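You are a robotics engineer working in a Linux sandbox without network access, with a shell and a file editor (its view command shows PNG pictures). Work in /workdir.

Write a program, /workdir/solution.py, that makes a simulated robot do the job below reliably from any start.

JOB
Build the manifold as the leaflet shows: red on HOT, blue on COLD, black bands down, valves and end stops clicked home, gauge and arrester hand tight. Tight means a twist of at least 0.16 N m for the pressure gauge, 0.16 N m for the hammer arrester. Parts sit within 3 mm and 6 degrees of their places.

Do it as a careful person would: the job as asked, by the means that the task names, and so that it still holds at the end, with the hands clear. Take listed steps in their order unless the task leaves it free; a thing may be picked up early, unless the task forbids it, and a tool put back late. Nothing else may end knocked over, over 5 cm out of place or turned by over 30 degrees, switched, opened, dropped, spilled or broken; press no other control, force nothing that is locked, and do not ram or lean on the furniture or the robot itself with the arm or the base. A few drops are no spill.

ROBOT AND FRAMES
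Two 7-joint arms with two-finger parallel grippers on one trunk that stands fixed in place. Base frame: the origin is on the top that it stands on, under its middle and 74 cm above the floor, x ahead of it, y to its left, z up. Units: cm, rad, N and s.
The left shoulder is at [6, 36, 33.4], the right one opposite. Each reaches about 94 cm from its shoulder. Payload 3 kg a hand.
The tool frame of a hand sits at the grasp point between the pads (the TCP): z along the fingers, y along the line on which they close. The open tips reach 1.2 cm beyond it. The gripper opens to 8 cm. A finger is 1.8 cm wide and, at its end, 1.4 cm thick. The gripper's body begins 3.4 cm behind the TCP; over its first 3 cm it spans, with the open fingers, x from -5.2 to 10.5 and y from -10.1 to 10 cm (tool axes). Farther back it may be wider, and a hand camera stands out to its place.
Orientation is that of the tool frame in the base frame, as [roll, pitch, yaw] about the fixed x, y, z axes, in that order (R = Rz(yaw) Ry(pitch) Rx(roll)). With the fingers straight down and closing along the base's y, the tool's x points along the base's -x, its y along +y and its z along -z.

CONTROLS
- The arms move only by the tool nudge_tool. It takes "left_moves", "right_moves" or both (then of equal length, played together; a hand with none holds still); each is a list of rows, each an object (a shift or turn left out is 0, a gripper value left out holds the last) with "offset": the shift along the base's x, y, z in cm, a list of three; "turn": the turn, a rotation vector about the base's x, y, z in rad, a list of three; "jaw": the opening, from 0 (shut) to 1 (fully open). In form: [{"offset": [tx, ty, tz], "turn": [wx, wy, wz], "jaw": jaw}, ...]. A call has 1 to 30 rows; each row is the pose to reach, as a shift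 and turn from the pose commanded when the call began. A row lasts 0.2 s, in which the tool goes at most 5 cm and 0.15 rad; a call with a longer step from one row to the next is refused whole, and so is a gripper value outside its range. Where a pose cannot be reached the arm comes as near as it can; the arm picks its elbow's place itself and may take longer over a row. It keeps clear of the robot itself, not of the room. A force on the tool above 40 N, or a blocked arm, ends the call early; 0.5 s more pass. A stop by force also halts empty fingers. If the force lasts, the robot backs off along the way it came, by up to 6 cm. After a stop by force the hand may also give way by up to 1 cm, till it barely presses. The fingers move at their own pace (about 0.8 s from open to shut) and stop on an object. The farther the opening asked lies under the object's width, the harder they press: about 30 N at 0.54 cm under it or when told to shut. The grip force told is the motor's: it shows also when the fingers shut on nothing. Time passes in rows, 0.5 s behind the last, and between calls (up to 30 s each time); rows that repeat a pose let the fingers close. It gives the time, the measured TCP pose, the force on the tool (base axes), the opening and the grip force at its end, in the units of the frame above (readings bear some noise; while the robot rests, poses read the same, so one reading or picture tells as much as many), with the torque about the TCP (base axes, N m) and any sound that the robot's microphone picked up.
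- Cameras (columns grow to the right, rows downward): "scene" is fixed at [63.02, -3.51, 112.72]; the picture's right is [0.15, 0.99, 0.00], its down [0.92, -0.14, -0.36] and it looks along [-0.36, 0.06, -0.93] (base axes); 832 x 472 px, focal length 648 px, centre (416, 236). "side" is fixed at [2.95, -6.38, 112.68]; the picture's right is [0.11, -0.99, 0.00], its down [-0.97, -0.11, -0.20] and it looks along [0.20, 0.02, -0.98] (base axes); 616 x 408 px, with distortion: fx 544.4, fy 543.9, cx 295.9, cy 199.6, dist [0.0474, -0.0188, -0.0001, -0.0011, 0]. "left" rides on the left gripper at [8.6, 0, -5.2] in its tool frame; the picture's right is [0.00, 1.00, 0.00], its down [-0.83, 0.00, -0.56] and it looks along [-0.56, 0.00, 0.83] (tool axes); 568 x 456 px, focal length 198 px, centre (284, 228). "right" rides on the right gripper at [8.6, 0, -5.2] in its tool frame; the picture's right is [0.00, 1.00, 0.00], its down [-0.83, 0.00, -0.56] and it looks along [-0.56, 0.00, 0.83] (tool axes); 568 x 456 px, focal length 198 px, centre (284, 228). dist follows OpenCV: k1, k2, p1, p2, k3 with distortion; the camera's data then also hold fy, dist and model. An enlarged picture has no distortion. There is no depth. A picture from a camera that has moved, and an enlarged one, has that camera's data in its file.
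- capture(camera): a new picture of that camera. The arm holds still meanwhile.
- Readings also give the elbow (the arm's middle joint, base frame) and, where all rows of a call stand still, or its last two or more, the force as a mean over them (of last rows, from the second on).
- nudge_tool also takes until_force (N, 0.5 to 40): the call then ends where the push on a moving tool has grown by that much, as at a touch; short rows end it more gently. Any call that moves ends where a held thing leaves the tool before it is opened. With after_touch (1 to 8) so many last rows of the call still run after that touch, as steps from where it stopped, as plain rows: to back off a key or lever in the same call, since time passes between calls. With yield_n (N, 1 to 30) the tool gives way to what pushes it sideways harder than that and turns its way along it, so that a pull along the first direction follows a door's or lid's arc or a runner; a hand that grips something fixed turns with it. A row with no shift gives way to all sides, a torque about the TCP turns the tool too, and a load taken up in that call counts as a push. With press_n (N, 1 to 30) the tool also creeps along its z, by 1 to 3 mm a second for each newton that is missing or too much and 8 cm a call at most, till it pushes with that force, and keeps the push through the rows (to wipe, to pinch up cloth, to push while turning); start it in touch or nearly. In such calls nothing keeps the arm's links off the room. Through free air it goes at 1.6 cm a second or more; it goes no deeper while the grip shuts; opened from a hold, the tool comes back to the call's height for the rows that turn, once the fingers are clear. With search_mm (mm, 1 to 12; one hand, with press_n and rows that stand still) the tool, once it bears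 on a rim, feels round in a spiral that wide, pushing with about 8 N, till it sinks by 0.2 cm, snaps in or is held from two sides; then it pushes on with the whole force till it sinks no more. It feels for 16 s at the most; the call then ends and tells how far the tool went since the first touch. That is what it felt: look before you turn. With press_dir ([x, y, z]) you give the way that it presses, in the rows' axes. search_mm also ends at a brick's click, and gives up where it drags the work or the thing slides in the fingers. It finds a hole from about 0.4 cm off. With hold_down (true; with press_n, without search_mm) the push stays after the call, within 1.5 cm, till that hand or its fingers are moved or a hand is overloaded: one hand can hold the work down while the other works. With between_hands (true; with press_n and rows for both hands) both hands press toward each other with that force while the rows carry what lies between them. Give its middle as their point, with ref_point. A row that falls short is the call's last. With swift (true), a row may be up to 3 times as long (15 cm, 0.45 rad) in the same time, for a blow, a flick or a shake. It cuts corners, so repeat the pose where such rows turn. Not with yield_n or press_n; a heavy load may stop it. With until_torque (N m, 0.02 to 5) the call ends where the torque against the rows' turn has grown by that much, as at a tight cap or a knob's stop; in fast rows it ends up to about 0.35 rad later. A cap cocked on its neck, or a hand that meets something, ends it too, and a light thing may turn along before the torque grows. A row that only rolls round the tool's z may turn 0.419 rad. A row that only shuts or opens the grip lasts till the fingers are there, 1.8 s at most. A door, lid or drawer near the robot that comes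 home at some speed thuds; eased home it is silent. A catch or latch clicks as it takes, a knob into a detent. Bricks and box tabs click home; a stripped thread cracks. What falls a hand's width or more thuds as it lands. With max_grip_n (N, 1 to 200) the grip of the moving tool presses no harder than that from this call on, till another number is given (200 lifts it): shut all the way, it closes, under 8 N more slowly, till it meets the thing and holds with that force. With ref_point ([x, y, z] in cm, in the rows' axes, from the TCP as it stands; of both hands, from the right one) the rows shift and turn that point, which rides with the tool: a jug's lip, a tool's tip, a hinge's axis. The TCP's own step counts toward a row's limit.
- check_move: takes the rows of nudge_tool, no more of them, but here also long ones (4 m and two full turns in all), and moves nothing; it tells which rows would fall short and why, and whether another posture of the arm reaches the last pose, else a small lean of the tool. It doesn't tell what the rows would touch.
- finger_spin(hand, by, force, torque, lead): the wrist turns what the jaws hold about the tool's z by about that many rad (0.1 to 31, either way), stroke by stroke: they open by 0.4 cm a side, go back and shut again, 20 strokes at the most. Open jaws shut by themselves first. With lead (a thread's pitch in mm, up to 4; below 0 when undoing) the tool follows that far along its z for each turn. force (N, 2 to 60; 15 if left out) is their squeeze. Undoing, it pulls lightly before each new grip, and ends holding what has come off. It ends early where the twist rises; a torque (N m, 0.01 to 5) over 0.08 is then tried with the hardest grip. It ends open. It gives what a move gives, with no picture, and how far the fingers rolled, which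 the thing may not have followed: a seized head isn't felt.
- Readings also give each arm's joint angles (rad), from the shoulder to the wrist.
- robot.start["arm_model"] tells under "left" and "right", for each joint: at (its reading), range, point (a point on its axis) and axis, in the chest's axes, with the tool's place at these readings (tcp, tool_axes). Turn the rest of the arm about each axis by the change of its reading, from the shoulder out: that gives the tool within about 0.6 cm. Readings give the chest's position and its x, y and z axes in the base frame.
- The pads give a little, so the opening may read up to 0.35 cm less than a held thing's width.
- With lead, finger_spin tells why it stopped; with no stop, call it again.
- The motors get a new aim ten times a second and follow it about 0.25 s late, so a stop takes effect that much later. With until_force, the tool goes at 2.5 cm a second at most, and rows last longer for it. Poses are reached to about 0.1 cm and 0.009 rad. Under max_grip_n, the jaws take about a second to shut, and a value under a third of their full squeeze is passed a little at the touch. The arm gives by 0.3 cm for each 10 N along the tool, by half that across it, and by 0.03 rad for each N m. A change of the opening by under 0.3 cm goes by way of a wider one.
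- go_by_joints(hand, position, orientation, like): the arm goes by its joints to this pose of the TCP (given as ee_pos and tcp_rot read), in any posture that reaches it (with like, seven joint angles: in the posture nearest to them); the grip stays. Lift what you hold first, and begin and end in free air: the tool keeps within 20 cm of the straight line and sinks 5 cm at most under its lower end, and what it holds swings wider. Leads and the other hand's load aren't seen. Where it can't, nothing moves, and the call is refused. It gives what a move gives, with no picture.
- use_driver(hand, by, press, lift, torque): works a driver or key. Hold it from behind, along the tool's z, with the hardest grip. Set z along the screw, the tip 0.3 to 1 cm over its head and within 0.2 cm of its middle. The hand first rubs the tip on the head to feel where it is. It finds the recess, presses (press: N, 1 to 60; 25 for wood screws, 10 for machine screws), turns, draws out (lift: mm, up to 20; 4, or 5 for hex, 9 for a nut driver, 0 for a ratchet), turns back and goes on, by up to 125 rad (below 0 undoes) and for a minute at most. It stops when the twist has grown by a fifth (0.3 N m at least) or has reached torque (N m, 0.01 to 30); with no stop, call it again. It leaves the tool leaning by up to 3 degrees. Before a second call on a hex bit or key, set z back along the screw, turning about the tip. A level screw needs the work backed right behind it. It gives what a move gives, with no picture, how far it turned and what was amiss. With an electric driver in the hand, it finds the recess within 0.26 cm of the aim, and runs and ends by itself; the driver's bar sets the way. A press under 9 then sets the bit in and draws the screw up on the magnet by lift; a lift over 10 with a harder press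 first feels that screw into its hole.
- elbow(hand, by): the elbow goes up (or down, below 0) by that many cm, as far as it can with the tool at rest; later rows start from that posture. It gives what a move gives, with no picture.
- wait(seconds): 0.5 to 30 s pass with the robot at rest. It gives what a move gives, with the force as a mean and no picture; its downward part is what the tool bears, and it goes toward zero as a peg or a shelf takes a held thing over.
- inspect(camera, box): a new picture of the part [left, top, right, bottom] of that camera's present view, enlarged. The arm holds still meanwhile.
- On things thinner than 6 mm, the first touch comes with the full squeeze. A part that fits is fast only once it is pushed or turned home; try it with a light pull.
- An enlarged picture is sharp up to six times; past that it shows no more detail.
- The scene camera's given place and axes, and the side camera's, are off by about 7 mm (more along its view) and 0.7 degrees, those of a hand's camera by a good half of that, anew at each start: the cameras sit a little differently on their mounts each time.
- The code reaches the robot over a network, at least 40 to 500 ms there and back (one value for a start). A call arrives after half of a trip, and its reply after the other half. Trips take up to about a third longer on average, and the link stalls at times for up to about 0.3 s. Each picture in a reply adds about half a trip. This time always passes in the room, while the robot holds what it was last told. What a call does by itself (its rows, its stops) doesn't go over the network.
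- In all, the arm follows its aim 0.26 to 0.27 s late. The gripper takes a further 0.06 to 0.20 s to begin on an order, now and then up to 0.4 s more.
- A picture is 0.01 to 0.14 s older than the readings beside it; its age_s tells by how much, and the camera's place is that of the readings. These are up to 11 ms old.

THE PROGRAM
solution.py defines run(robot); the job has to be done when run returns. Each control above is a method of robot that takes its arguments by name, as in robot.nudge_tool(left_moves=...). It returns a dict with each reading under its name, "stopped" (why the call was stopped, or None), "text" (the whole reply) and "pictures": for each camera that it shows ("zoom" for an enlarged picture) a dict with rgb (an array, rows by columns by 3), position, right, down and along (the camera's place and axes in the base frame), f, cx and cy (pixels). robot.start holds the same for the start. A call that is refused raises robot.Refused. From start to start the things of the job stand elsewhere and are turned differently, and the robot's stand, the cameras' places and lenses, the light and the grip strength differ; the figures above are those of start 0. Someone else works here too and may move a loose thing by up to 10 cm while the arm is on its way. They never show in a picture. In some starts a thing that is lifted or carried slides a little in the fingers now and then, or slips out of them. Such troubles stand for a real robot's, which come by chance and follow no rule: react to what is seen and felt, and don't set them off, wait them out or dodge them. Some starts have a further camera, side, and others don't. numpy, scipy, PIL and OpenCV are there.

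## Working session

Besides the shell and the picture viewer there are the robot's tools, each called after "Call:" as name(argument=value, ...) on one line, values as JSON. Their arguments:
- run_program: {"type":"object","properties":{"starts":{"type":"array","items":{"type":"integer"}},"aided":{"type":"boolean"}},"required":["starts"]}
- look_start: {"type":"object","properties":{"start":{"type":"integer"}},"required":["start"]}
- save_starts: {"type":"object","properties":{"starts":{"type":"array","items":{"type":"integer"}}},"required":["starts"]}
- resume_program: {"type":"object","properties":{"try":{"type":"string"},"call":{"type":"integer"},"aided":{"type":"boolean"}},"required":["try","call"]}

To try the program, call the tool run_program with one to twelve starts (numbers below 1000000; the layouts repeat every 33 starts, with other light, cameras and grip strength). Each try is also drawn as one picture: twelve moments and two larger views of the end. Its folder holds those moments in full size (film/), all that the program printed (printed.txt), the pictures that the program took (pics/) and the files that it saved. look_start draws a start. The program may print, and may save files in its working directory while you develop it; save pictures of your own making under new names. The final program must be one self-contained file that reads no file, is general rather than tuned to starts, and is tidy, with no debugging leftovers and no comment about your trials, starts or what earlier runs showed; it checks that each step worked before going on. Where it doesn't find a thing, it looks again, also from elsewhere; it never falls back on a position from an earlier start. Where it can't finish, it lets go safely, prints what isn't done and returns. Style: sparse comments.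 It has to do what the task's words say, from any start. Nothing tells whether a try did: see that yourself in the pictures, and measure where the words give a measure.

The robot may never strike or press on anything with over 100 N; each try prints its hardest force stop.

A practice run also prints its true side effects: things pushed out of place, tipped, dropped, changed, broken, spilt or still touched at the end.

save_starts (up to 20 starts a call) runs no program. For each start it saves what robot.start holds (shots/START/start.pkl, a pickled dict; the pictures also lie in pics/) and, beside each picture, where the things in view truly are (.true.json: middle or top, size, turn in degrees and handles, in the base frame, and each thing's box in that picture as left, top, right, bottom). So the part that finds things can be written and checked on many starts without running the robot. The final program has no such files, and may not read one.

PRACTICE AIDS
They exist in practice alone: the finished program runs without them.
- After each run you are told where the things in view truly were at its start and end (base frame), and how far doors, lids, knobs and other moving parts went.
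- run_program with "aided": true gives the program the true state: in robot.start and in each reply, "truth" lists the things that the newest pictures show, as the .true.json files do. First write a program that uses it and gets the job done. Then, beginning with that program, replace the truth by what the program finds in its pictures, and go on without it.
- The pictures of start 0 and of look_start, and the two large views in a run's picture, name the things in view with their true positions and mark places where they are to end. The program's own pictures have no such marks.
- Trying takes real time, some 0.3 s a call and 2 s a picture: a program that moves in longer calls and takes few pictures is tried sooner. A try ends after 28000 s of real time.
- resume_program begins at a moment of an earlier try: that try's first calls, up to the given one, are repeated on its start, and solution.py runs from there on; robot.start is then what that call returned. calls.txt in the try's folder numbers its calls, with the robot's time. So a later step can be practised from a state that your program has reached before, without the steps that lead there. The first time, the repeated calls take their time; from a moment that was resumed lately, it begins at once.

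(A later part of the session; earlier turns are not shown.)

Call:
run_program(starts=[340,354,359,331,334,335,337,338,339,345,347,352], aided=true)

```text
start 340: the program ran to its end; ended at 2056 s after 1482 calls; force stops 0; side effects: none; picture: runs/054_start340/film.png
truly, at the start (base frame, cm): red riser pipe middle [45.0, -34.5, 4.8], turned -90.0 degrees; blue riser pipe middle [45.0, -27.5, 4.8], turned -90.0 degrees; blue riser pipe middle [45.0, -20.5, 4.8], turned -90.0 degrees; red riser pipe middle [37.5, -34.5, 4.8], turned -90.0 degrees; blue riser pipe middle [37.5, -27.5, 4.8], turned -90.0 degrees; red riser pipe middle [37.5, -20.5, 4.8], turned -90.0 degrees; red stop valve middle [23.5, 39.0, 3.9], turned -90.0 degrees; blue stop valve middle [23.5, 32.0, 3.9], turned -90.0 degrees; blue stop valve middle [23.5, 25.0, 3.9], turned -90.0 degrees; red stop valve middle [33.6, 39.9, 3.9], turned 30.0 degrees; blue stop valve middle [31.0, 32.0, 3.9], turned -90.0 degrees; red stop valve middle [29.9, 24.1, 3.9], turned -87.0 degrees; push-fit end stop middle [11.8, -14.3, 1.3], turned 84.0 degrees; push-fit end stop middle [17.6, -23.5, 2.2], turned 120.0 degrees; push-fit end stop middle [22.5, -40.9, 2.2], turned 71.0 degrees; push-fit end stop middle [30.5, -17.7, 2.2], turned -173.0 degrees
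truly, at the end (base frame, cm): red riser pipe middle [37.2, 5.5, 15.8], turned -36.0 degrees; blue riser pipe middle [45.0, -27.5, 4.8], turned -90.0 degrees; blue riser pipe middle [45.0, -20.5, 4.8], turned -90.0 degrees; red riser pipe middle [40.3, -34.7, 1.5], turned 1.0 degrees; blue riser pipe middle [37.5, -27.5, 4.8], turned -90.0 degrees; red riser pipe middle [37.2, -1.5, 15.8], turned -68.0 degrees; red stop valve middle [36.7, -1.4, 10.7], turned -91.0 degrees; blue stop valve middle [23.5, 32.0, 3.9], turned -90.0 degrees; blue stop valve middle [23.5, 25.0, 3.9], turned -90.0 degrees; red stop valve middle [36.8, -8.4, 10.7], turned -90.0 degrees; blue stop valve middle [58.5, 35.4, 3.0], turned 1.0 degrees; red stop valve middle [36.7, 5.6, 10.7], turned -90.0 degrees; push-fit end stop middle [11.8, -14.3, 1.3], turned 84.0 degrees; push-fit end stop middle [17.6, -23.5, 2.2], turned 120.0 degrees; push-fit end stop middle [22.5, -40.9, 2.2], turned 71.0 degrees; push-fit end stop middle [30.5, -17.7, 2.2], turned -173.0 degrees
valve 1 on HOT: the valve slipped out of the fingers
valve 2 on HOT: test topple of the valve
valve 3 on HOT: the valve is not as it seemed
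valve 3 on HOT: test topple of the valve
valve 3 on HOT: the valve is not where it was
valve 3 on HOT: the valve is not where it was
arrester on HOT: the arrester slipped out of the fingers
riser 3 on HOT: test topple of the riser
STUCK no riser is in sight and in reach
Not done: gauge on COLD, valve 1 on COLD, valve 2 on COLD, valve 3 on COLD, riser 3 on HOT, riser 1 on COLD, riser 2 on COLD, riser 3 on COLD, end stop 1 on HOT, end stop 2 on HOT, end stop 3 on HOT,

start 354: the program ran to its end; ended at 1424 s after 920 calls; force stops 0; side effects: none; picture: runs/054_start354/film.png
truly, at the start (base frame, cm): red riser pipe middle [45.0, -34.5, 4.8], turned -90.0 degrees; blue riser pipe middle [45.0, -27.5, 4.8], turned -90.0 degrees; blue riser pipe middle [45.0, -20.5, 4.8], turned -90.0 degrees; red riser pipe middle [37.5, -34.5, 4.8], turned -90.0 degrees; blue riser pipe middle [37.5, -27.5, 4.8], turned -90.0 degrees; red riser pipe middle [37.5, -20.5, 4.8], turned -90.0 degrees; red stop valve middle [23.5, 39.0, 3.9], turned -90.0 degrees; blue stop valve middle [23.5, 32.0, 3.9], turned -90.0 degrees; blue stop valve middle [23.5, 25.0, 3.9], turned -90.0 degrees; red stop valve middle [31.0, 39.0, 3.9], turned -90.0 degrees; blue stop valve middle [31.0, 32.0, 3.9], turned -90.0 degrees; red stop valve middle [31.7, 26.6, 3.9], turned 107.0 degrees; push-fit end stop middle [21.2, -22.3, 2.2], turned 83.0 degrees; push-fit end stop middle [14.2, -22.9, 1.2], turned -91.0 degrees; push-fit end stop middle [25.5, -39.6, 2.2], turned 24.0 degrees; push-fit end stop middle [30.7, -21.4, 2.2], turned -141.0 degrees
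truly, at the end (base frame, cm): red riser pipe middle [45.0, -34.5, 4.8], turned -90.0 degrees; blue riser pipe middle [45.0, -27.5, 4.8], turned -90.0 degrees; blue riser pipe middle [45.0, -20.5, 4.8], turned -90.0 degrees; red riser pipe middle [37.5, -34.5, 4.8], turned -90.0 degrees; blue riser pipe middle [37.5, -27.5, 4.8], turned -90.0 degrees; red riser pipe middle [37.5, -20.5, 4.8], turned -90.0 degrees; red stop valve middle [36.8, -1.5, 10.7], turned -90.0 degrees; blue stop valve middle [23.5, 32.0, 3.9], turned -90.0 degrees; blue stop valve middle [23.5, 25.0, 3.9], turned -90.0 degrees; red stop valve middle [36.8, 5.5, 10.8], turned -90.0 degrees; blue stop valve middle [30.3, 32.4, 3.9], turned -82.0 degrees; red stop valve middle [57.7, 32.1, 1.4], turned 126.0 degrees; push-fit end stop middle [21.2, -22.3, 2.2], turned 83.0 degrees; push-fit end stop middle [14.2, -22.9, 1.2], turned -91.0 degrees; push-fit end stop middle [25.5, -39.6, 2.2], turned 24.0 degrees; push-fit end stop middle [30.7, -21.4, 2.2], turned -141.0 degrees
valve 2 on HOT: test topple of the valve
valve 3 on HOT: the fingers missed the valve
valve 3 on HOT: the valve is not as it seemed
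valve 3 on HOT: test topple of the valve
STUCK too much went wrong with the valve 3 on HOT
Not done: gauge on COLD, arrester on HOT, valve 3 on HOT, valve 1 on COLD, valve 2 on COLD, valve 3 on COLD, riser 1 on HOT, riser 2 on HOT, riser 3 on HOT, riser 1 on COLD, riser 2 on COLD, riser 3 o

start 359: the program ran to its end; ended at 1343 s after 801 calls; force stops 0; side effects: none; picture: runs/054_start359/film.png
truly, at the start (base frame, cm): red riser pipe middle [45.0, -34.5, 4.8], turned -90.0 degrees; blue riser pipe middle [45.0, -27.5, 4.8], turned -90.0 degrees; blue riser pipe middle [45.0, -20.5, 4.8], turned -90.0 degrees; red riser pipe middle [37.5, -34.5, 4.8], turned -90.0 degrees; blue riser pipe middle [37.5, -27.5, 4.8], turned -90.0 degrees; red riser pipe middle [37.5, -20.5, 4.8], turned -90.0 degrees; red stop valve middle [23.5, 39.0, 3.9], turned -90.0 degrees; blue stop valve middle [23.5, 32.0, 3.9], turned -90.0 degrees; blue stop valve middle [23.5, 25.0, 3.9], turned -90.0 degrees; red stop valve middle [32.6, 40.0, 3.9], turned 162.0 degrees; blue stop valve middle [30.3, 32.0, 3.9], turned -19.0 degrees; red stop valve middle [31.0, 25.0, 3.9], turned -90.0 degrees; push-fit end stop middle [21.4, -19.5, 2.2], turned -33.0 degrees; push-fit end stop middle [19.9, -28.0, 2.2], turned -35.0 degrees; push-fit end stop middle [19.4, -38.6, 2.2], turned 112.0 degrees; push-fit end stop middle [33.5, -20.1, 2.2], turned 92.0 degrees
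truly, at the end (base frame, cm): red riser pipe middle [37.2, 5.5, 15.8], turned -36.0 degrees; blue riser pipe middle [45.0, -27.5, 4.8], turned -90.0 degrees; blue riser pipe middle [45.0, -20.5, 4.8], turned -90.0 degrees; red riser pipe middle [37.3, -8.5, 15.8], turned -150.0 degrees; blue riser pipe middle [37.5, -27.5, 4.8], turned -90.0 degrees; red riser pipe middle [37.2, -1.5, 15.8], turned -68.0 degrees; red stop valve middle [36.9, -8.8, 10.7], turned -47.0 degrees; blue stop valve middle [23.5, 32.0, 3.9], turned -90.0 degrees; blue stop valve middle [23.5, 25.0, 3.9], turned -90.0 degrees; red stop valve middle [36.8, -1.4, 10.7], turned -90.0 degrees; blue stop valve middle [30.3, 32.0, 3.9], turned -19.0 degrees; red stop valve middle [36.7, 5.6, 10.7], turned -90.0 degrees; push-fit end stop middle [21.4, -19.5, 2.2], turned -33.0 degrees; push-fit end stop middle [19.9, -28.0, 2.2], turned -35.0 degrees; push-fit end stop middle [19.4, -38.6, 2.2], turned 112.0 degrees; push-fit end stop middle [33.5, -20.1, 2.2], turned 92.0 degrees
valve 2 on HOT: test topple of the valve
valve 3 on HOT: test topple of the valve
arrester on HOT: test topple of the arrester
riser 3 on HOT: test topple of the riser
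Not done: gauge on COLD, valve 1 on COLD, valve 2 on COLD, valve 3 on COLD, riser 1 on COLD, riser 2 on COLD, riser 3 on COLD, end stop 1 on HOT, end stop 2 on HOT, end stop 3 on HOT, end stop 1 on CO

start 331: the program ran to its end; ended at 841 s after 638 calls; force stops 0; side effects: none; picture: runs/054_start331/film.png
truly, at the start (base frame, cm): red riser pipe middle [45.0, -34.5, 4.8], turned -90.0 degrees; blue riser pipe middle [45.0, -27.5, 4.8], turned -90.0 degrees; blue riser pipe middle [45.0, -20.5, 4.8], turned -90.0 degrees; red riser pipe middle [37.5, -34.5, 4.8], turned -90.0 degrees; blue riser pipe middle [37.5, -27.5, 4.8], turned -90.0 degrees; red riser pipe middle [37.5, -20.5, 4.8], turned -90.0 degrees; red stop valve middle [23.5, 39.0, 3.9], turned -90.0 degrees; blue stop valve middle [23.5, 32.0, 3.9], turned -90.0 degrees; blue stop valve middle [23.5, 25.0, 3.9], turned -90.0 degrees; red stop valve middle [35.9, 39.1, 3.9], turned -34.0 degrees; blue stop valve middle [32.4, 32.0, 3.9], turned -69.0 degrees; red stop valve middle [33.8, 26.2, 3.9], turned 97.0 degrees; push-fit end stop middle [18.3, -21.4, 2.2], turned 159.0 degrees; push-fit end stop middle [22.5, -27.5, 2.2], turned -90.0 degrees; push-fit end stop middle [4.1, -19.1, 1.3], turned 39.0 degrees; push-fit end stop middle [48.4, -18.2, 2.2], turned -23.0 degrees
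truly, at the end (base frame, cm): red riser pipe middle [37.3, 5.6, 15.8], turned -37.0 degrees; blue riser pipe middle [45.0, -27.5, 4.8], turned -90.0 degrees; blue riser pipe middle [45.0, -20.5, 4.8], turned -90.0 degrees; red riser pipe middle [41.4, -35.1, 1.5], turned 165.0 degrees; blue riser pipe middle [37.5, -27.5, 4.8], turned -90.0 degrees; red riser pipe middle [37.3, -1.5, 15.8], turned -68.0 degrees; red stop valve middle [36.8, -1.5, 10.7], turned -91.0 degrees; blue stop valve middle [23.5, 32.0, 3.9], turned -90.0 degrees; blue stop valve middle [23.5, 25.0, 3.9], turned -90.0 degrees; red stop valve middle [36.8, 5.5, 10.7], turned -91.0 degrees; blue stop valve middle [32.4, 32.0, 3.9], turned -69.0 degrees; red stop valve middle [36.9, -8.1, 10.7], turned -136.0 degrees; push-fit end stop middle [18.3, -21.4, 2.2], turned 159.0 degrees; push-fit end stop middle [22.5, -27.5, 2.2], turned -90.0 degrees; push-fit end stop middle [4.1, -19.1, 1.3], turned 39.0 degrees; push-fit end stop middle [48.4, -18.2, 2.2], turned -23.0 degrees
valve 2 on HOT: test topple of the valve
riser 3 on HOT: test topple of the riser
STUCK no riser is in sight and in reach
Not done: gauge on COLD, arrester on HOT, valve 1 on COLD, valve 2 on COLD, valve 3 on COLD, riser 3 on HOT, riser 1 on COLD, riser 2 on COLD, riser 3 on COLD, end stop 1 on HOT, end stop 2 on HOT, en

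start 334: the program ran to its end; ended at 1401 s after 1060 calls; force stops 0; side effects: mf arrester on the floor; picture: runs/054_start334/film.png
truly, at the start (base frame, cm): red riser pipe middle [50.0, -34.5, 4.8], turned -90.0 degrees; blue riser pipe middle [50.0, -27.5, 4.8], turned -90.0 degrees; blue riser pipe middle [50.0, -20.5, 4.8], turned -90.0 degrees; red riser pipe middle [42.5, -34.5, 4.8], turned -90.0 degrees; blue riser pipe middle [42.5, -27.5, 4.8], turned -90.0 degrees; red riser pipe middle [42.5, -20.5, 4.8], turned -90.0 degrees; red stop valve middle [28.5, 39.0, 3.9], turned -90.0 degrees; blue stop valve middle [28.8, 44.6, 3.9], turned -162.0 degrees; blue stop valve middle [25.5, 25.7, 3.9], turned 63.0 degrees; red stop valve middle [36.0, 39.0, 3.9], turned -90.0 degrees; blue stop valve middle [39.1, 34.0, 3.9], turned -95.0 degrees; red stop valve middle [36.0, 25.0, 3.9], turned -90.0 degrees; push-fit end stop middle [23.9, -17.6, 2.2], turned -71.0 degrees; push-fit end stop middle [18.5, -23.2, 1.2], turned -91.0 degrees; push-fit end stop middle [27.5, -37.4, 2.2], turned -21.0 degrees; push-fit end stop middle [43.7, -17.0, 2.2], turned 176.0 degrees
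truly, at the end (base frame, cm): red riser pipe middle [42.2, 5.6, 15.9], turned -42.0 degrees; blue riser pipe middle [50.0, -27.5, 4.8], turned -90.0 degrees; blue riser pipe middle [50.0, -20.5, 4.8], turned -90.0 degrees; red riser pipe middle [42.3, -1.5, 15.8], turned -51.0 degrees; blue riser pipe middle [42.5, -27.5, 4.8], turned -90.0 degrees; red riser pipe middle [42.3, -8.4, 15.8], turned -144.0 degrees; red stop valve middle [41.8, -1.5, 10.7], turned -90.0 degrees; blue stop valve middle [28.8, 44.6, 3.9], turned -162.0 degrees; blue stop valve middle [25.5, 25.7, 3.9], turned 63.0 degrees; red stop valve middle [41.8, -8.5, 10.7], turned -90.0 degrees; blue stop valve middle [39.1, 34.0, 3.9], turned -95.0 degrees; red stop valve middle [41.8, 5.5, 10.8], turned -90.0 degrees; push-fit end stop middle [23.9, -17.6, 2.2], turned -71.0 degrees; push-fit end stop middle [18.5, -23.2, 1.2], turned -91.0 degrees; push-fit end stop middle [27.5, -37.4, 2.2], turned -21.0 degrees; push-fit end stop middle [43.7, -17.0, 2.2], turned 176.0 degrees
valve 2 on HOT: test topple of the valve
valve 3 on HOT: test topple of the valve
arrester on HOT: test topple of the arrester
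STUCK no arrester is in sight and in reach
riser 3 on HOT: test topple of the riser
Not done: gauge on COLD, arrester on HOT, valve 1 on COLD, valve 2 on COLD, valve 3 on COLD, riser 1 on COLD, riser 2 on COLD, riser 3 on COLD, end stop 1 on HOT, end stop 2 on HOT, end stop 3 on HOT,

start 335: the program ran to its end; ended at 1412 s after 960 calls; force stops 0; side effects: none; picture: runs/054_start335/film.png
truly, at the start (base frame, cm): red riser pipe middle [45.0, -34.5, 4.8], turned -90.0 degrees; blue riser pipe middle [45.0, -27.5, 4.8], turned -90.0 degrees; blue riser pipe middle [45.0, -20.5, 4.8], turned -90.0 degrees; red riser pipe middle [37.5, -34.5, 4.8], turned -90.0 degrees; blue riser pipe middle [37.5, -27.5, 4.8], turned -90.0 degrees; red riser pipe middle [37.5, -20.5, 4.8], turned -90.0 degrees; red stop valve middle [23.5, 39.0, 3.9], turned -90.0 degrees; blue stop valve middle [23.5, 32.0, 3.9], turned -90.0 degrees; blue stop valve middle [23.5, 25.0, 3.9], turned -90.0 degrees; red stop valve middle [31.0, 39.0, 3.9], turned -90.0 degrees; blue stop valve middle [31.0, 32.0, 3.9], turned -90.0 degrees; red stop valve middle [30.9, 26.3, 3.9], turned 30.0 degrees; push-fit end stop middle [11.2, -21.4, 1.3], turned -123.0 degrees; push-fit end stop middle [23.6, -28.2, 2.2], turned 39.0 degrees; push-fit end stop middle [25.0, -40.2, 2.2], turned 103.0 degrees; push-fit end stop middle [29.0, -20.5, 2.2], turned -90.0 degrees
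truly, at the end (base frame, cm): red riser pipe middle [37.3, 5.7, 15.8], turned -37.0 degrees; blue riser pipe middle [45.0, -27.5, 4.8], turned -90.0 degrees; blue riser pipe middle [45.0, -20.5, 4.8], turned -90.0 degrees; red riser pipe middle [42.2, -34.2, 1.5], turned 180.0 degrees; blue riser pipe middle [37.5, -27.5, 4.8], turned -90.0 degrees; red riser pipe middle [37.2, -1.6, 15.9], turned -67.0 degrees; red stop valve middle [36.8, -1.5, 10.8], turned -91.0 degrees; blue stop valve middle [23.5, 32.0, 3.9], turned -90.0 degrees; blue stop valve middle [57.3, 31.8, 1.4], turned -55.0 degrees; red stop valve middle [36.8, 5.5, 10.7], turned -89.0 degrees; blue stop valve middle [31.0, 32.0, 3.9], turned -90.0 degrees; red stop valve middle [36.8, -8.5, 10.7], turned -93.0 degrees; push-fit end stop middle [11.2, -21.4, 1.3], turned -123.0 degrees; push-fit end stop middle [23.6, -28.2, 2.2], turned 39.0 degrees; push-fit end stop middle [25.0, -40.2, 2.2], turned 103.0 degrees; push-fit end stop middle [29.0, -20.5, 2.2], turned -90.0 degrees
valve 1 on HOT: the valve slipped out of the fingers
valve 1 on HOT: the valve slipped out of the fingers
valve 2 on HOT: test topple of the valve
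valve 3 on HOT: test topple of the valve
valve 3 on HOT: the hand did not get to the valve
riser 3 on HOT: test topple of the riser
STUCK no riser is in sight and in reach
Not done: gauge on COLD, arrester on HOT, valve 1 on COLD, valve 2 on COLD, valve 3 on COLD, riser 3 on HOT, riser 1 on COLD, riser 2 on COLD, riser 3 on COLD, end stop 1 on HOT, end stop 2 on HOT, en

start 337: the program ran to its end; ended at 1313 s after 793 calls; force stops 0; side effects: none; picture: runs/054_start337/film.png
truly, at the start (base frame, cm): red riser pipe middle [45.0, -34.5, 4.8], turned -90.0 degrees; blue riser pipe middle [45.0, -27.5, 4.8], turned -90.0 degrees; blue riser pipe middle [45.0, -20.5, 4.8], turned -90.0 degrees; red riser pipe middle [37.5, -34.5, 4.8], turned -90.0 degrees; blue riser pipe middle [37.5, -27.5, 4.8], turned -90.0 degrees; red riser pipe middle [37.5, -20.5, 4.8], turned -90.0 degrees; red stop valve middle [23.5, 39.0, 3.9], turned -90.0 degrees; blue stop valve middle [23.4, 32.5, 3.9], turned 54.0 degrees; blue stop valve middle [23.5, 25.0, 3.9], turned -90.0 degrees; red stop valve middle [31.0, 39.0, 3.9], turned -90.0 degrees; blue stop valve middle [31.0, 32.0, 3.9], turned -90.0 degrees; red stop valve middle [29.7, 26.5, 3.9], turned 114.0 degrees; push-fit end stop middle [14.9, -15.9, 1.3], turned -20.0 degrees; push-fit end stop middle [22.5, -27.5, 2.2], turned -90.0 degrees; push-fit end stop middle [7.0, -23.0, 1.3], turned -159.0 degrees; push-fit end stop middle [26.6, -18.1, 2.2], turned -67.0 degrees
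truly, at the end (base frame, cm): red riser pipe middle [37.2, 5.5, 15.8], turned -40.0 degrees; blue riser pipe middle [45.0, -27.5, 4.8], turned -90.0 degrees; blue riser pipe middle [45.0, -20.5, 4.8], turned -90.0 degrees; red riser pipe middle [41.9, -34.7, 1.5], turned -177.0 degrees; blue riser pipe middle [37.5, -27.5, 4.8], turned -90.0 degrees; red riser pipe middle [37.3, -1.5, 15.8], turned -68.0 degrees; red stop valve middle [36.8, -1.5, 10.7], turned -92.0 degrees; blue stop valve middle [23.4, 32.5, 3.9], turned 54.0 degrees; blue stop valve middle [23.5, 25.0, 3.9], turned -90.0 degrees; red stop valve middle [36.8, 5.5, 10.7], turned -90.0 degrees; blue stop valve middle [31.0, 32.0, 3.9], turned -90.0 degrees; red stop valve middle [36.8, -8.5, 10.7], turned -88.0 degrees; push-fit end stop middle [14.9, -15.9, 1.3], turned -20.0 degrees; push-fit end stop middle [22.5, -27.5, 2.2], turned -90.0 degrees; push-fit end stop middle [7.0, -23.0, 1.3], turned -159.0 degrees; push-fit end stop middle [26.6, -18.1, 2.2], turned -67.0 degrees
valve 2 on HOT: test topple of the valve
valve 3 on HOT: test topple of the valve
riser 3 on HOT: test topple of the riser
riser 3 on HOT: the riser is not where it was
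STUCK no riser is in sight and in reach
Not done: gauge on COLD, arrester on HOT, valve 1 on COLD, valve 2 on COLD, valve 3 on COLD, riser 3 on HOT, riser 1 on COLD, riser 2 on COLD, riser 3 on COLD, end stop 1 on HOT, end stop 2 on HOT, en

start 338: the program ran to its end; ended at 1350 s after 887 calls; force stops 0; side effects: none; picture: runs/054_start338/film.png
truly, at the start (base frame, cm): red riser pipe middle [50.0, -34.5, 4.8], turned -90.0 degrees; blue riser pipe middle [50.0, -27.5, 4.8], turned -90.0 degrees; blue riser pipe middle [50.0, -20.5, 4.8], turned -90.0 degrees; red riser pipe middle [42.5, -34.5, 4.8], turned -90.0 degrees; blue riser pipe middle [42.5, -27.5, 4.8], turned -90.0 degrees; red riser pipe middle [42.5, -20.5, 4.8], turned -90.0 degrees; red stop valve middle [28.5, 39.0, 3.9], turned -90.0 degrees; blue stop valve middle [28.5, 32.0, 3.9], turned -90.0 degrees; blue stop valve middle [28.5, 25.0, 3.9], turned -90.0 degrees; red stop valve middle [34.7, 40.0, 3.9], turned 117.0 degrees; blue stop valve middle [37.8, 32.8, 3.9], turned -32.0 degrees; red stop valve middle [36.0, 25.0, 3.9], turned -90.0 degrees; push-fit end stop middle [11.8, -15.8, 1.3], turned -87.0 degrees; push-fit end stop middle [29.6, -30.4, 2.2], turned -166.0 degrees; push-fit end stop middle [18.5, -30.7, 1.3], turned 109.0 degrees; push-fit end stop middle [34.0, -20.5, 2.2], turned -90.0 degrees
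truly, at the end (base frame, cm): red riser pipe middle [42.3, 5.6, 15.8], turned -42.0 degrees; blue riser pipe middle [50.0, -27.5, 4.8], turned -90.0 degrees; blue riser pipe middle [50.0, -20.5, 4.8], turned -90.0 degrees; red riser pipe middle [42.3, -1.5, 15.8], turned -47.0 degrees; blue riser pipe middle [42.5, -27.5, 4.8], turned -90.0 degrees; red riser pipe middle [39.8, -14.9, 1.5], turned -86.0 degrees; red stop valve middle [41.7, -1.5, 10.7], turned -90.0 degrees; blue stop valve middle [28.5, 32.0, 3.9], turned -90.0 degrees; blue stop valve middle [28.5, 25.0, 3.9], turned -90.0 degrees; red stop valve middle [41.7, -8.5, 10.8], turned -89.0 degrees; blue stop valve middle [37.8, 32.8, 3.9], turned -32.0 degrees; red stop valve middle [41.7, 5.5, 10.7], turned -89.0 degrees; push-fit end stop middle [11.8, -15.8, 1.3], turned -87.0 degrees; push-fit end stop middle [29.6, -30.4, 2.2], turned -166.0 degrees; push-fit end stop middle [18.5, -30.7, 1.3], turned 109.0 degrees; push-fit end stop middle [34.0, -20.5, 2.2], turned -90.0 degrees
valve 2 on HOT: test topple of the valve
valve 3 on HOT: the valve is not as it seemed
valve 3 on HOT: test topple of the valve
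valve 3 on HOT: the valve is not as it seemed
gauge on COLD: test topple of the gauge
riser 3 on HOT: test topple of the riser
STUCK no riser is in sight and in reach
Not done: arrester on HOT, valve 1 on COLD, valve 2 on COLD, valve 3 on COLD, riser 3 on HOT, riser 1 on COLD, riser 2 on COLD, riser 3 on COLD, end stop 1 on HOT, end stop 2 on HOT, end stop 3 on HOT

start 339: the program ran to its end; ended at 1540 s after 872 calls; force stops 0; side effects: none; picture: runs/054_start339/film.png
truly, at the start (base frame, cm): red riser pipe middle [45.0, -34.5, 4.8], turned -90.0 degrees; blue riser pipe middle [45.0, -27.5, 4.8], turned -90.0 degrees; blue riser pipe middle [45.0, -20.5, 4.8], turned -90.0 degrees; red riser pipe middle [37.5, -34.5, 4.8], turned -90.0 degrees; blue riser pipe middle [37.5, -27.5, 4.8], turned -90.0 degrees; red riser pipe middle [37.5, -20.5, 4.8], turned -90.0 degrees; red stop valve middle [23.5, 39.0, 3.9], turned -90.0 degrees; blue stop valve middle [23.5, 32.0, 3.9], turned -90.0 degrees; blue stop valve middle [23.5, 25.0, 3.9], turned -90.0 degrees; red stop valve middle [31.0, 39.0, 3.9], turned -90.0 degrees; blue stop valve middle [29.6, 32.0, 3.9], turned 167.0 degrees; red stop valve middle [31.0, 25.0, 3.9], turned -90.0 degrees; push-fit end stop middle [22.5, -20.5, 2.2], turned -90.0 degrees; push-fit end stop middle [22.5, -27.5, 2.2], turned -90.0 degrees; push-fit end stop middle [26.8, -41.3, 2.2], turned -130.0 degrees; push-fit end stop middle [29.0, -20.5, 2.2], turned -90.0 degrees
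truly, at the end (base frame, cm): red riser pipe middle [37.3, -1.5, 15.8], turned -42.0 degrees; blue riser pipe middle [45.0, -27.5, 4.8], turned -90.0 degrees; blue riser pipe middle [45.0, -20.5, 4.8], turned -90.0 degrees; red riser pipe middle [42.4, -33.9, 1.5], turned -179.0 degrees; blue riser pipe middle [37.5, -27.5, 4.8], turned -90.0 degrees; red riser pipe middle [37.3, 5.5, 15.8], turned -63.0 degrees; red stop valve middle [36.9, -8.8, 10.7], turned -49.0 degrees; blue stop valve middle [23.5, 32.0, 3.9], turned -90.0 degrees; blue stop valve middle [23.5, 25.0, 3.9], turned -90.0 degrees; red stop valve middle [36.8, -1.5, 10.7], turned -91.0 degrees; blue stop valve middle [29.6, 32.0, 3.9], turned 167.0 degrees; red stop valve middle [36.8, 5.5, 10.7], turned -91.0 degrees; push-fit end stop middle [22.5, -20.5, 2.2], turned -90.0 degrees; push-fit end stop middle [22.5, -27.5, 2.2], turned -90.0 degrees; push-fit end stop middle [26.8, -41.3, 2.2], turned -130.0 degrees; push-fit end stop middle [29.0, -20.5, 2.2], turned -90.0 degrees
valve 2 on HOT: test topple of the valve
valve 3 on HOT: test topple of the valve
gauge on COLD: test topple of the gauge
riser 3 on HOT: test topple of the riser
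STUCK no riser is in sight and in reach
Not done: arrester on HOT, valve 1 on COLD, valve 2 on COLD, valve 3 on COLD, riser 3 on HOT, riser 1 on COLD, riser 2 on COLD, riser 3 on COLD, end stop 1 on HOT, end stop 2 on HOT, end stop 3 on HOT

start 345: the program ran to its end; ended at 2144 s after 1545 calls; force stops 1, the hardest at 40 N; side effects: none; picture: runs/054_start345/film.png
truly, at the start (base frame, cm): red riser pipe middle [45.0, -34.5, 4.8], turned -90.0 degrees; blue riser pipe middle [45.0, -27.5, 4.8], turned -90.0 degrees; blue riser pipe middle [45.0, -20.5, 4.8], turned -90.0 degrees; red riser pipe middle [37.5, -34.5, 4.8], turned -90.0 degrees; blue riser pipe middle [37.5, -27.5, 4.8], turned -90.0 degrees; red riser pipe middle [37.5, -20.5, 4.8], turned -90.0 degrees; red stop valve middle [23.5, 39.0, 3.9], turned -90.0 degrees; blue stop valve middle [23.5, 32.0, 3.9], turned -90.0 degrees; blue stop valve middle [23.5, 25.0, 3.9], turned -90.0 degrees; red stop valve middle [33.1, 38.9, 3.9], turned -170.0 degrees; blue stop valve middle [31.0, 32.0, 3.9], turned -90.0 degrees; red stop valve middle [31.0, 25.0, 3.9], turned -90.0 degrees; push-fit end stop middle [21.9, -17.4, 2.2], turned -77.0 degrees; push-fit end stop middle [23.8, -28.4, 2.2], turned -75.0 degrees; push-fit end stop middle [24.5, -41.4, 2.2], turned 167.0 degrees; push-fit end stop middle [45.1, -16.9, 2.2], turned 95.0 degrees
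truly, at the end (base frame, cm): red riser pipe middle [37.4, -1.5, 15.8], turned -46.0 degrees; blue riser pipe middle [45.0, -27.5, 4.8], turned -90.0 degrees; blue riser pipe middle [45.0, -20.5, 4.8], turned -90.0 degrees; red riser pipe middle [37.3, -8.5, 15.8], turned 173.0 degrees; blue riser pipe middle [37.5, -27.5, 4.8], turned -90.0 degrees; red riser pipe middle [37.4, 5.7, 15.9], turned -62.0 degrees; red stop valve middle [36.8, -1.5, 10.7], turned -90.0 degrees; blue stop valve middle [32.4, 25.6, 3.9], turned -18.0 degrees; blue stop valve middle [23.5, 25.0, 3.9], turned -90.0 degrees; red stop valve middle [36.8, -8.5, 10.7], turned -91.0 degrees; blue stop valve middle [58.3, 35.6, 3.0], turned -34.0 degrees; red stop valve middle [36.8, 5.6, 10.8], turned -90.0 degrees; push-fit end stop middle [21.9, -17.4, 2.2], turned -77.0 degrees; push-fit end stop middle [23.8, -28.4, 2.2], turned -75.0 degrees; push-fit end stop middle [24.5, -41.4, 2.2], turned 167.0 degrees; push-fit end stop middle [45.1, -16.9, 2.2], turned 95.0 degrees
valve 2 on HOT: test topple of the valve
valve 3 on HOT: the fingers missed the valve
valve 3 on HOT: the hand did not get to the valve
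valve 3 on HOT: the valve slipped out of the fingers
valve 3 on HOT: the fingers missed the valve
valve 3 on HOT: test topple of the valve
gauge on COLD: test topple of the gauge
gauge on COLD: the gauge is not where it was
STUCK no gauge is in sight and in reach
riser 3 on HOT: test topple of the riser
Not done: gauge on COLD, arrester on HOT, valve 1 on COLD, valve 2 on COLD, valve 3 on COLD, riser 1 on COLD, riser 2 on COLD, riser 3 on COLD, end stop 1 on HOT, end stop 2 on HOT, end stop 3 on HOT,

start 347: the program ran to its end; ended at 910 s after 729 calls; force stops 0; side effects: none; picture: runs/054_start347/film.png
truly, at the start (base frame, cm): red riser pipe middle [45.0, -34.5, 4.8], turned -90.0 degrees; blue riser pipe middle [45.0, -27.5, 4.8], turned -90.0 degrees; blue riser pipe middle [45.0, -20.5, 4.8], turned -90.0 degrees; red riser pipe middle [37.5, -34.5, 4.8], turned -90.0 degrees; blue riser pipe middle [37.5, -27.5, 4.8], turned -90.0 degrees; red riser pipe middle [37.5, -20.5, 4.8], turned -90.0 degrees; red stop valve middle [23.5, 39.0, 3.9], turned -90.0 degrees; blue stop valve middle [23.5, 32.0, 3.9], turned -90.0 degrees; blue stop valve middle [23.5, 25.0, 3.9], turned -90.0 degrees; red stop valve middle [34.8, 37.0, 3.9], turned -102.0 degrees; blue stop valve middle [31.0, 32.0, 3.9], turned -90.0 degrees; red stop valve middle [34.6, 23.8, 3.9], turned 44.0 degrees; push-fit end stop middle [22.6, -17.5, 2.2], turned -10.0 degrees; push-fit end stop middle [20.7, -28.1, 2.2], turned -101.0 degrees; push-fit end stop middle [12.4, -21.1, 1.3], turned 153.0 degrees; push-fit end stop middle [32.2, -17.8, 2.2], turned 148.0 degrees
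truly, at the end (base frame, cm): red riser pipe middle [37.4, -1.4, 15.9], turned -42.0 degrees; blue riser pipe middle [45.0, -27.5, 4.8], turned -90.0 degrees; blue riser pipe middle [45.0, -20.5, 4.8], turned -90.0 degrees; red riser pipe middle [41.1, -34.0, 1.5], turned -177.0 degrees; blue riser pipe middle [37.5, -27.5, 4.8], turned -90.0 degrees; red riser pipe middle [37.3, 5.5, 15.8], turned -67.0 degrees; red stop valve middle [36.8, -8.5, 10.8], turned -89.0 degrees; blue stop valve middle [23.5, 32.0, 3.9], turned -90.0 degrees; blue stop valve middle [23.5, 25.0, 3.9], turned -90.0 degrees; red stop valve middle [36.8, -1.5, 10.8], turned -90.0 degrees; blue stop valve middle [31.0, 32.0, 3.9], turned -90.0 degrees; red stop valve middle [36.8, 5.5, 10.7], turned -89.0 degrees; push-fit end stop middle [22.6, -17.5, 2.2], turned -10.0 degrees; push-fit end stop middle [20.7, -28.1, 2.2], turned -101.0 degrees; push-fit end stop middle [12.4, -21.1, 1.3], turned 153.0 degrees; push-fit end stop middle [32.2, -17.8, 2.2], turned 148.0 degrees
valve 2 on HOT: the valve slipped out of the fingers
valve 2 on HOT: test topple of the valve
valve 3 on HOT: test topple of the valve
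riser 3 on HOT: test topple of the riser
STUCK no riser is in sight and in reach
Not done: gauge on COLD, arrester on HOT, valve 1 on COLD, valve 2 on COLD, valve 3 on COLD, riser 3 on HOT, riser 1 on COLD, riser 2 on COLD, riser 3 on COLD, end stop 1 on HOT, end stop 2 on HOT, en

start 352: the program ran to its end; ended at 1164 s after 820 calls; force stops 0; side effects: none; picture: runs/054_start352/film.png
truly, at the start (base frame, cm): red riser pipe middle [45.0, -34.5, 4.8], turned -90.0 degrees; blue riser pipe middle [45.0, -27.5, 4.8], turned -90.0 degrees; blue riser pipe middle [45.0, -20.5, 4.8], turned -90.0 degrees; red riser pipe middle [37.5, -34.5, 4.8], turned -90.0 degrees; blue riser pipe middle [37.5, -27.5, 4.8], turned -90.0 degrees; red riser pipe middle [37.5, -20.5, 4.8], turned -90.0 degrees; red stop valve middle [23.5, 39.0, 3.9], turned -90.0 degrees; blue stop valve middle [25.3, 33.7, 3.9], turned -86.0 degrees; blue stop valve middle [24.9, 24.4, 3.9], turned -58.0 degrees; red stop valve middle [36.7, 38.1, 3.9], turned 40.0 degrees; blue stop valve middle [31.0, 32.0, 3.9], turned -90.0 degrees; red stop valve middle [31.0, 25.0, 3.9], turned -90.0 degrees; push-fit end stop middle [13.5, -17.0, 1.1], turned -86.0 degrees; push-fit end stop middle [17.2, -28.1, 2.2], turned -151.0 degrees; push-fit end stop middle [24.4, -39.5, 2.2], turned -41.0 degrees; push-fit end stop middle [48.9, -13.2, 2.2], turned -39.0 degrees
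truly, at the end (base frame, cm): red riser pipe middle [37.3, 5.6, 15.8], turned -40.0 degrees; blue riser pipe middle [45.0, -27.5, 4.8], turned -90.0 degrees; blue riser pipe middle [45.0, -20.5, 4.8], turned -90.0 degrees; red riser pipe middle [42.0, -34.2, 1.5], turned 174.0 degrees; blue riser pipe middle [37.5, -27.5, 4.8], turned -90.0 degrees; red riser pipe middle [37.2, -1.5, 15.8], turned -69.0 degrees; red stop valve middle [36.8, -8.5, 10.8], turned -78.0 degrees; blue stop valve middle [25.3, 33.7, 3.9], turned -86.0 degrees; blue stop valve middle [24.9, 24.4, 3.9], turned -58.0 degrees; red stop valve middle [36.8, 5.5, 10.7], turned -89.0 degrees; blue stop valve middle [31.0, 32.0, 3.9], turned -90.0 degrees; red stop valve middle [36.8, -1.5, 10.7], turned -89.0 degrees; push-fit end stop middle [13.5, -17.0, 1.1], turned -86.0 degrees; push-fit end stop middle [17.2, -28.1, 2.2], turned -151.0 degrees; push-fit end stop middle [24.4, -39.5, 2.2], turned -41.0 degrees; push-fit end stop middle [48.9, -13.2, 2.2], turned -39.0 degrees
valve 2 on HOT: test topple of the valve
valve 3 on HOT: test topple of the valve
valve 3 on HOT: the valve slipped out of the fingers
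valve 3 on HOT: the fingers missed the valve
riser 3 on HOT: test topple of the riser
STUCK no riser is in sight and in reach
Not done: gauge on COLD, arrester on HOT, valve 1 on COLD, valve 2 on COLD, valve 3 on COLD, riser 3 on HOT, riser 1 on COLD, riser 2 on COLD, riser 3 on COLD, end stop 1 on HOT, end stop 2 on HOT, en
```

```bash
cd /workdir; cp -r src src_054; cat runs/0[3-5]*_start*/log.txt | grep "PRINT.*slipped out" | sed 's/.*: the //' | sort | uniq -c; ls -d runs/0[3-5]*_start*/log.txt | wc -l; grep "PRINT.*\(riser\|arrester\|gauge\) slipped out" -A2 runs/0[3-5]*_start*/log.txt | grep -v "joints" | cut -c1-330;  cut -c1-200 runs/054_start354/log.txt | grep -v "joints\|unwind\|->" | tail -24
```

```text
      5 arrester slipped out of the fingers
     18 end stop slipped out of the fingers
      2 gauge slipped out of the fingers
     37 valve slipped out of the fingers
121
runs/033_start7/log.txt:[221 495] PRINT arrester on HOT: the arrester slipped out of the fingers
runs/033_start7/log.txt-[237 517] search 57.68,36.26,2.00 14 views 38 3 [0, 1, 6, 6, 6] arr(54.79,40.43,1.28 ax 0.72,-0.69,0.01 m0.75) missing []
runs/033_start7/log.txt-[239 521] GRASP left arr(54.79,40.43,1.28 ax 0.72,-0.69,0.01 m0.75) y-0.76 l0.10 cost 19.8 open 4.0
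--
runs/036_start2/log.txt:[174 412] PRINT arrester on HOT: the arrester slipped out of the fingers
runs/036_start2/log.txt-[189 430] search 43.99,17.38,2.00 14 views 29 3 [0, 0, 6, 6, 6] rval(36.50,24.97,0.90 m0.84) missing ['arrester on HOT']
runs/036_start2/log.txt-[246 500] search 37.50,-1.48,0.00 60 views 32 12 [0, 0, 6, 6, 6] missing ['arrester on HOT']
--
runs/037_start18/log.txt:[348 717] PRINT arrester on HOT: the arrester slipped out of the fingers
runs/037_start18/log.txt-[363 735] search 50.97,29.66,2.00 14 views 59 3 [0, 1, 6, 6, 6] arr(50.59,26.12,1.58 ax 0.95,0.30,-0.01 m0.84) end(46.40,42.08,0.90 m0.83) missing []
runs/037_start18/log.txt-[375 761] inspect v64 arrester on HOT False None
--
runs/047_start61/log.txt:[190 479] PRINT arrester on HOT: the arrester slipped out of the fingers
runs/047_start61/log.txt-[205 500] search 46.82,32.52,2.00 14 views 29 3 [0, 1, 6, 6, 6] arr(46.98,32.77,0.90 m0.82) bval(36.44,32.02,0.90 m0.87) rval(36.45,24.99,0.90 m0.88) rval(37.95,40.16,0.90 m0.75) missing []
runs/047_start61/log.txt-[207 511] GRASP left arr(46.98,32.77,0.90 m0.82) y-0.87 l0.00 cost 0.1 open 4.0
--
runs/048_start332/log.txt:[158 214] PRINT gauge on COLD: the gauge slipped out of the fingers
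--
runs/048_start332/log.txt:[199 273] PRINT gauge on COLD: the gauge slipped out of the fingers
--
runs/054_start340/log.txt:[1006 1319] PRINT arrester on HOT: the arrester slipped out of the fingers
runs/054_start340/log.txt-[1022 1338] search 36.61,30.18,2.00 14 views 142 3 [1, 1, 3, 6, 6] gau(46.40,23.01,0.90 m0.94) arr(36.68,25.50,2.34 ax -0.02,1.00,-0.02 m0.88) bval(23.96,32.00,0.90 m0.89) bval(23.97,24.98,0.90 m0.89) missing []
runs/054_start340/log.txt-[1024 1342] GRASP left arr(36.68,25.50,2.34 ax -0.02,1.00,-0.02 m0.88) y1.59 l0.65 cost 11.8 open 4.0
[824 1266] GRASP left rval(55.59,36.07,1.62 ax 1.00,0.00,-0.04 m0.96) y-3.14 l-0.30 cost 16.0 open 4.9
[835 1284]   held rval(-5.18,0.00,2.15 ax 0.97,0.00,-0.22 m0.98) w 2.27
[836 1286]   insert valve 3 on HOT None 18.19,45.27,-3.17
[836 1286] set_down 0
[842 1296]   hold v122 True d 0.00,-0.00,0.09 -0.00,0.53,-0.02 m0.99 y-2.35 l-0.23
[850 1309]   touch 56.36,29.94,1.46 F 0.35,0.10,1.01
[867 1334] search 58.49,32.02,2.00 14 views 123 3 [1, 1, 4, 6, 6] arr(48.69,35.89,0.90 m0.92) rval(56.71,29.63,1.83 ax 0.68,0.72,-0.14 m0.81) missing []
[867 1334]   put rval(56.71,29.63,1.83 ax 0.68,0.72,-0.14 m0.81) y1.04 l0.01
[869 1339] GRASP left rval(56.71,29.63,1.83 ax 0.68,0.72,-0.14 m0.81) y0.62 l0.85 cost 22.4 open 3.7
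[879 1356]   held rval(3.37,-0.00,4.36 ax -0.77,0.00,-0.64 m0.81) w 2.3
[880 1358]   insert valve 3 on HOT None 18.75,39.08,-3.16
[880 1358] set_down 0
[887 1370]   hold v128 True d 0.68,-0.02,0.40 -0.01,3.09,0.01 m0.93 y-2.62 l-0.79
[895 1384]   touch 60.42,35.97,0.08 F 0.42,-0.84,2.14
[898 1389]   put rval(60.49,36.02,0.00 m0.81) y-2.62 l-0.85
[899 1389] GRASP left rval(60.49,36.02,0.00 m0.81) y-2.36 l0.00 cost 0.9 open 3.7
[903 1394]   confirm v129 -0.29,-0.17,-0.00 m0.90
[907 1401]   confirm v130 -0.29,-0.18,0.00 m0.93
[909 1405]   held rval(-0.02,0.00,5.43 ax -0.01,-0.00,-1.00 m0.93) w 2.37
[913 1412] TOPPLE rval(62.00,37.30,5.65 ax -0.34,-0.26,0.90 m0.93)
[913 1412] PRINT valve 3 on HOT: test topple of the valve
[913 1412] PRINT STUCK too much went wrong with the valve 3 on HOT
[920 1424] PRINT Not done: gauge on COLD, arrester on HOT, valve 3 on HOT, valve 1 on COLD, valve 2 on COLD, valve 3 on COLD, riser 1 on HOT, riser 2 on HOT, riser 3 on HOT, riser 1 on COLD, riser 2 o
[920 1424] end
```

```bash
cd /workdir; for s in 359 331 339; do echo == $s; cut -c1-200 runs/054_start$s/log.txt | grep -v "joints\|unwind\|->" | grep -B9 "insert valve 3 on HOT True"; done; echo; cut -c1-140 runs/054_start354/log.txt | grep  "GRASP\|PRINT\|put\|held" | sed -n 6,50p
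```

```text
== 359
[338 485] set_down 0
[339 485]   cannot follow left 65.61,35.98,27.00 y0.26 l1.29 roll 1.41 ['row 5, 6 (row 5: the arm is stretched; short by 5.8 cm and 0.0 rad; no clear posture reaches the last pose fro'] -0.09,0.47,0.0
[346 495]   hold v49 True d 0.06,0.00,0.35 -0.94,3.40,0.19 m0.72 y-1.84 l-0.20
[351 503]   touch 57.67,31.18,2.42 F 1.27,-0.96,1.69
[375 538] search 58.44,34.05,2.00 14 views 50 3 [1, 1, 4, 6, 6] rval(57.32,29.81,1.37 ax 0.22,0.92,0.32 m0.81) missing []
[375 538]   put rval(57.32,29.81,1.37 ax 0.22,0.92,0.32 m0.81) y-2.79 l-0.00
[377 541] GRASP left rval(57.32,29.81,1.37 ax 0.22,0.92,0.32 m0.81) y1.33 l0.65 cost 4.6 open 3.7
[388 561]   held rval(3.12,-0.00,4.71 ax -0.56,0.00,-0.83 m0.96) w 2.37
[397 573]   hold v56 True d 0.23,0.00,-0.10 -0.01,4.36,0.01 m0.80 y-2.39 l-0.59
[422 609]   insert valve 3 on HOT True -0.02,-0.06,0.02
== 331
[240 316]   insert valve 3 on HOT None -5.50,36.17,-2.27
[240 316] set_down 0
[246 324]   hold v38 True d 0.14,-0.01,0.04 0.01,-1.35,-0.01 m0.96 y-0.00 l0.64
[249 329]   touch 7.46,-7.98,2.54 F 0.02,0.39,0.36
[265 348] search 10.49,-8.00,2.00 14 views 39 3 [1, 1, 4, 6, 6] rval(6.89,-8.04,1.18 ax 0.90,0.01,0.43 m0.82) end(4.12,-19.12,0.00 m0.81) missing []
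[265 348]   put end(4.12,-19.12,0.00 m0.81) y2.79 l-0.00
[271 359] GRASP right rval(6.89,-8.04,1.18 ax 0.90,0.01,0.43 m0.82) y0.01 l0.85 cost 3.5 open 3.7
[282 376]   held rval(1.23,0.00,5.41 ax -0.28,-0.00,-0.96 m0.94) w 2.38
[291 386]   hold v45 True d -0.02,0.01,0.04 -0.01,-0.15,0.00 m0.88 y2.34 l-0.28
[314 417]   insert valve 3 on HOT True 0.01,0.02,-0.06
== 339
[329 516] search 56.54,-23.95,2.00 14 views 44 3 [1, 1, 4, 6, 6] rval(54.04,-22.53,2.55 ax 0.87,-0.49,-0.04 m0.80) bris(45.01,-20.48,0.90 m0.97) bris(45.05,-27.50,0.90 m0.98) missing []
[329 516]   put bris(45.05,-27.50,0.90 m0.98) y0.70 l0.01
[331 520] GRASP right rval(54.04,-22.53,2.55 ax 0.87,-0.49,-0.04 m0.80) y-0.51 l1.00 cost 6.5 open 3.7
[343 544]   held rval(3.29,-0.00,4.67 ax -0.57,0.00,-0.82 m0.93) w 2.36
[351 558]   track 0.04,0.03,0.00 -0.0026
[352 558]   hold v50 True d 0.04,0.02,-0.04 -0.03,1.06,0.02 m0.78 y-2.35 l-0.60
[360 572]   touch 37.31,-8.56,10.07 F -0.75,0.28,0.78
[361 574]   SEARCH 37.31,-8.55,10.07 -0.11,-0.18,1.21
[362 579]   stopped: stopped in row 11 (right hand): it sank and bears again, or is held from two sides; the commanded pose is now the measured one
[373 595]   insert valve 3 on HOT True 0.06,0.08,0.12

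[181 281]   held rval(-3.11,-0.00,4.63 ax 0.56,0.00,-0.83 m0.98) w 2.35
[185 288] PRINT valve 2 on HOT: test topple of the valve
[203 314] GRASP left rval(23.99,39.00,0.90 m0.82) y-0.26 l0.75 cost 4.0 open 3.7
[214 332]   held rval(-3.82,0.00,4.12 ax 0.68,-0.00,-0.74 m0.89) w 2.47
[247 380] GRASP left rval(33.93,30.51,2.61 ax 0.53,0.84,-0.12 m0.72) y-2.33 l-0.35 cost 16.0 open 3.7
[257 398]   stopped: stopped in row 3 (left hand): the held thing left the tool; the commanded pose is now the measured one
[258 400]   held rval(-4.96,0.00,1.88 ax 0.98,-0.00,-0.22 m0.79) w 2.29
[289 443]   put rval(57.57,28.92,1.62 ax 0.44,0.89,-0.12 m0.73) y-1.40 l0.00
[291 447] GRASP left rval(57.57,28.92,1.62 ax 0.44,0.89,-0.12 m0.73) y-2.03 l-0.40 cost 13.7 open 3.7
[301 462]   held rval(-5.02,0.00,2.34 ax 0.96,0.00,-0.28 m0.85) w 2.3
[334 509]   put rval(62.58,30.02,1.78 ax -0.71,0.69,-0.14 m0.74) y-1.40 l0.01
[336 513] GRASP left rval(62.58,30.02,1.78 ax -0.71,0.69,-0.14 m0.74) y-0.77 l-0.35 cost 13.4 open 3.7
[346 528]   held rval(-4.83,0.00,1.85 ax 0.98,-0.00,-0.21 m0.69) w 2.53
[378 578]   put rval(60.33,28.82,1.75 ax 0.38,0.92,-0.12 m0.72) y-1.05 l-0.00
[380 581] GRASP left rval(60.33,28.82,1.75 ax 0.38,0.92,-0.12 m0.72) y-1.97 l-0.40 cost 12.4 open 3.7
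[390 597]   held rval(-4.77,0.00,1.87 ax 0.97,0.00,-0.26 m0.85) w 2.61
[418 635]   put arr(48.70,35.86,0.90 m0.87) y-0.35 l0.01
[420 639] GRASP left rval(58.85,29.69,1.68 ax 0.50,0.86,-0.11 m0.70) y-2.10 l-0.40 cost 15.4 open 3.7
[431 657]   held rval(-4.78,0.00,1.89 ax 0.96,-0.00,-0.27 m0.84) w 2.55
[460 698]   put rval(59.14,29.49,1.68 ax 0.49,0.86,-0.12 m0.71) y0.69 l0.00
[461 698] GRASP left rval(59.14,29.49,1.68 ax 0.49,0.86,-0.12 m0.71) y-2.09 l-0.35 cost 25.1 open 8.0
[472 721]   held rval(-4.73,0.00,1.79 ax 0.98,-0.00,-0.22 m0.84) w 2.32
[504 770]   put arr(48.75,35.88,0.90 m0.84) y-2.10 l0.44
[506 773] GRASP left rval(58.81,28.66,1.63 ax 0.50,0.86,-0.11 m0.70) y-2.10 l-0.40 cost 20.3 open 4.9
[517 793]   held rval(-5.05,0.00,2.27 ax 0.96,-0.00,-0.27 m0.91) w 2.28
[548 839]   put arr(48.76,35.84,0.90 m0.84) y-2.10 l0.45
[549 839] GRASP left rval(62.80,30.23,1.80 ax -0.71,0.69,-0.14 m0.75) y-0.76 l-0.35 cost 28.1 open 8.0
[559 859]   held rval(-4.62,-0.00,1.65 ax 0.97,0.00,-0.25 m0.69) w 2.39
[590 904]   put rval(60.29,32.66,1.71 ax 0.99,0.06,-0.13 m0.78) y-2.79 l0.00
[592 908] GRASP left rval(60.29,32.66,1.71 ax 0.99,0.06,-0.13 m0.78) y-1.51 l0.00 cost 24.5 open 7.3
[604 928]   stopped: stopped in row 3 (left hand): the held thing left the tool; the commanded pose is now the measured one
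[605 929]   held rval(-0.04,-2.99,0.13 ax 0.00,1.00,0.00 m0.88) w 6.01
[632 969]   put rval(58.33,34.04,1.75 ax 0.70,0.70,-0.13 m0.76) y-2.44 l0.00
[634 973] GRASP left rval(58.33,34.04,1.75 ax 0.70,0.70,-0.13 m0.76) y-2.36 l-0.40 cost 13.5 open 3.7
[645 990]   held rval(-4.73,-0.00,1.74 ax 0.97,0.00,-0.26 m0.93) w 2.6
[674 1035]   put rval(58.99,29.63,1.73 ax 0.50,0.86,-0.13 m0.70) y-2.79 l0.00
[676 1039] GRASP left rval(58.99,29.63,1.73 ax 0.50,0.86,-0.13 m0.70) y1.05 l0.65 cost 35.3 open 3.7
[688 1062]   held rval(4.13,0.00,3.09 ax -0.85,-0.00,-0.52 m0.83) w 2.56
[712 1094]   put arr(48.77,35.76,0.90 m0.60) y-0.00 l-0.00
[713 1094] GRASP left rval(58.45,29.91,1.66 ax 0.73,0.68,-0.12 m0.70) y0.75 l0.85 cost 42.1 open 8.0
[723 1114]   stopped: stopped in row 3 (left hand): the held thing left the tool; the commanded pose is now the measured one
[724 1116]   held rval(3.52,0.00,3.99 ax -0.77,0.00,-0.64 m0.88) w 2.36
[749 1154]   put arr(48.73,35.88,0.90 m0.79) y0.00 l0.00
[750 1154] GRASP left rval(59.08,30.52,1.68 ax 0.78,0.61,-0.12 m0.73) y-2.48 l-0.35 cost 36.8 open 8.0
[761 1176] PRINT valve 3 on HOT: the fingers missed the valve
```

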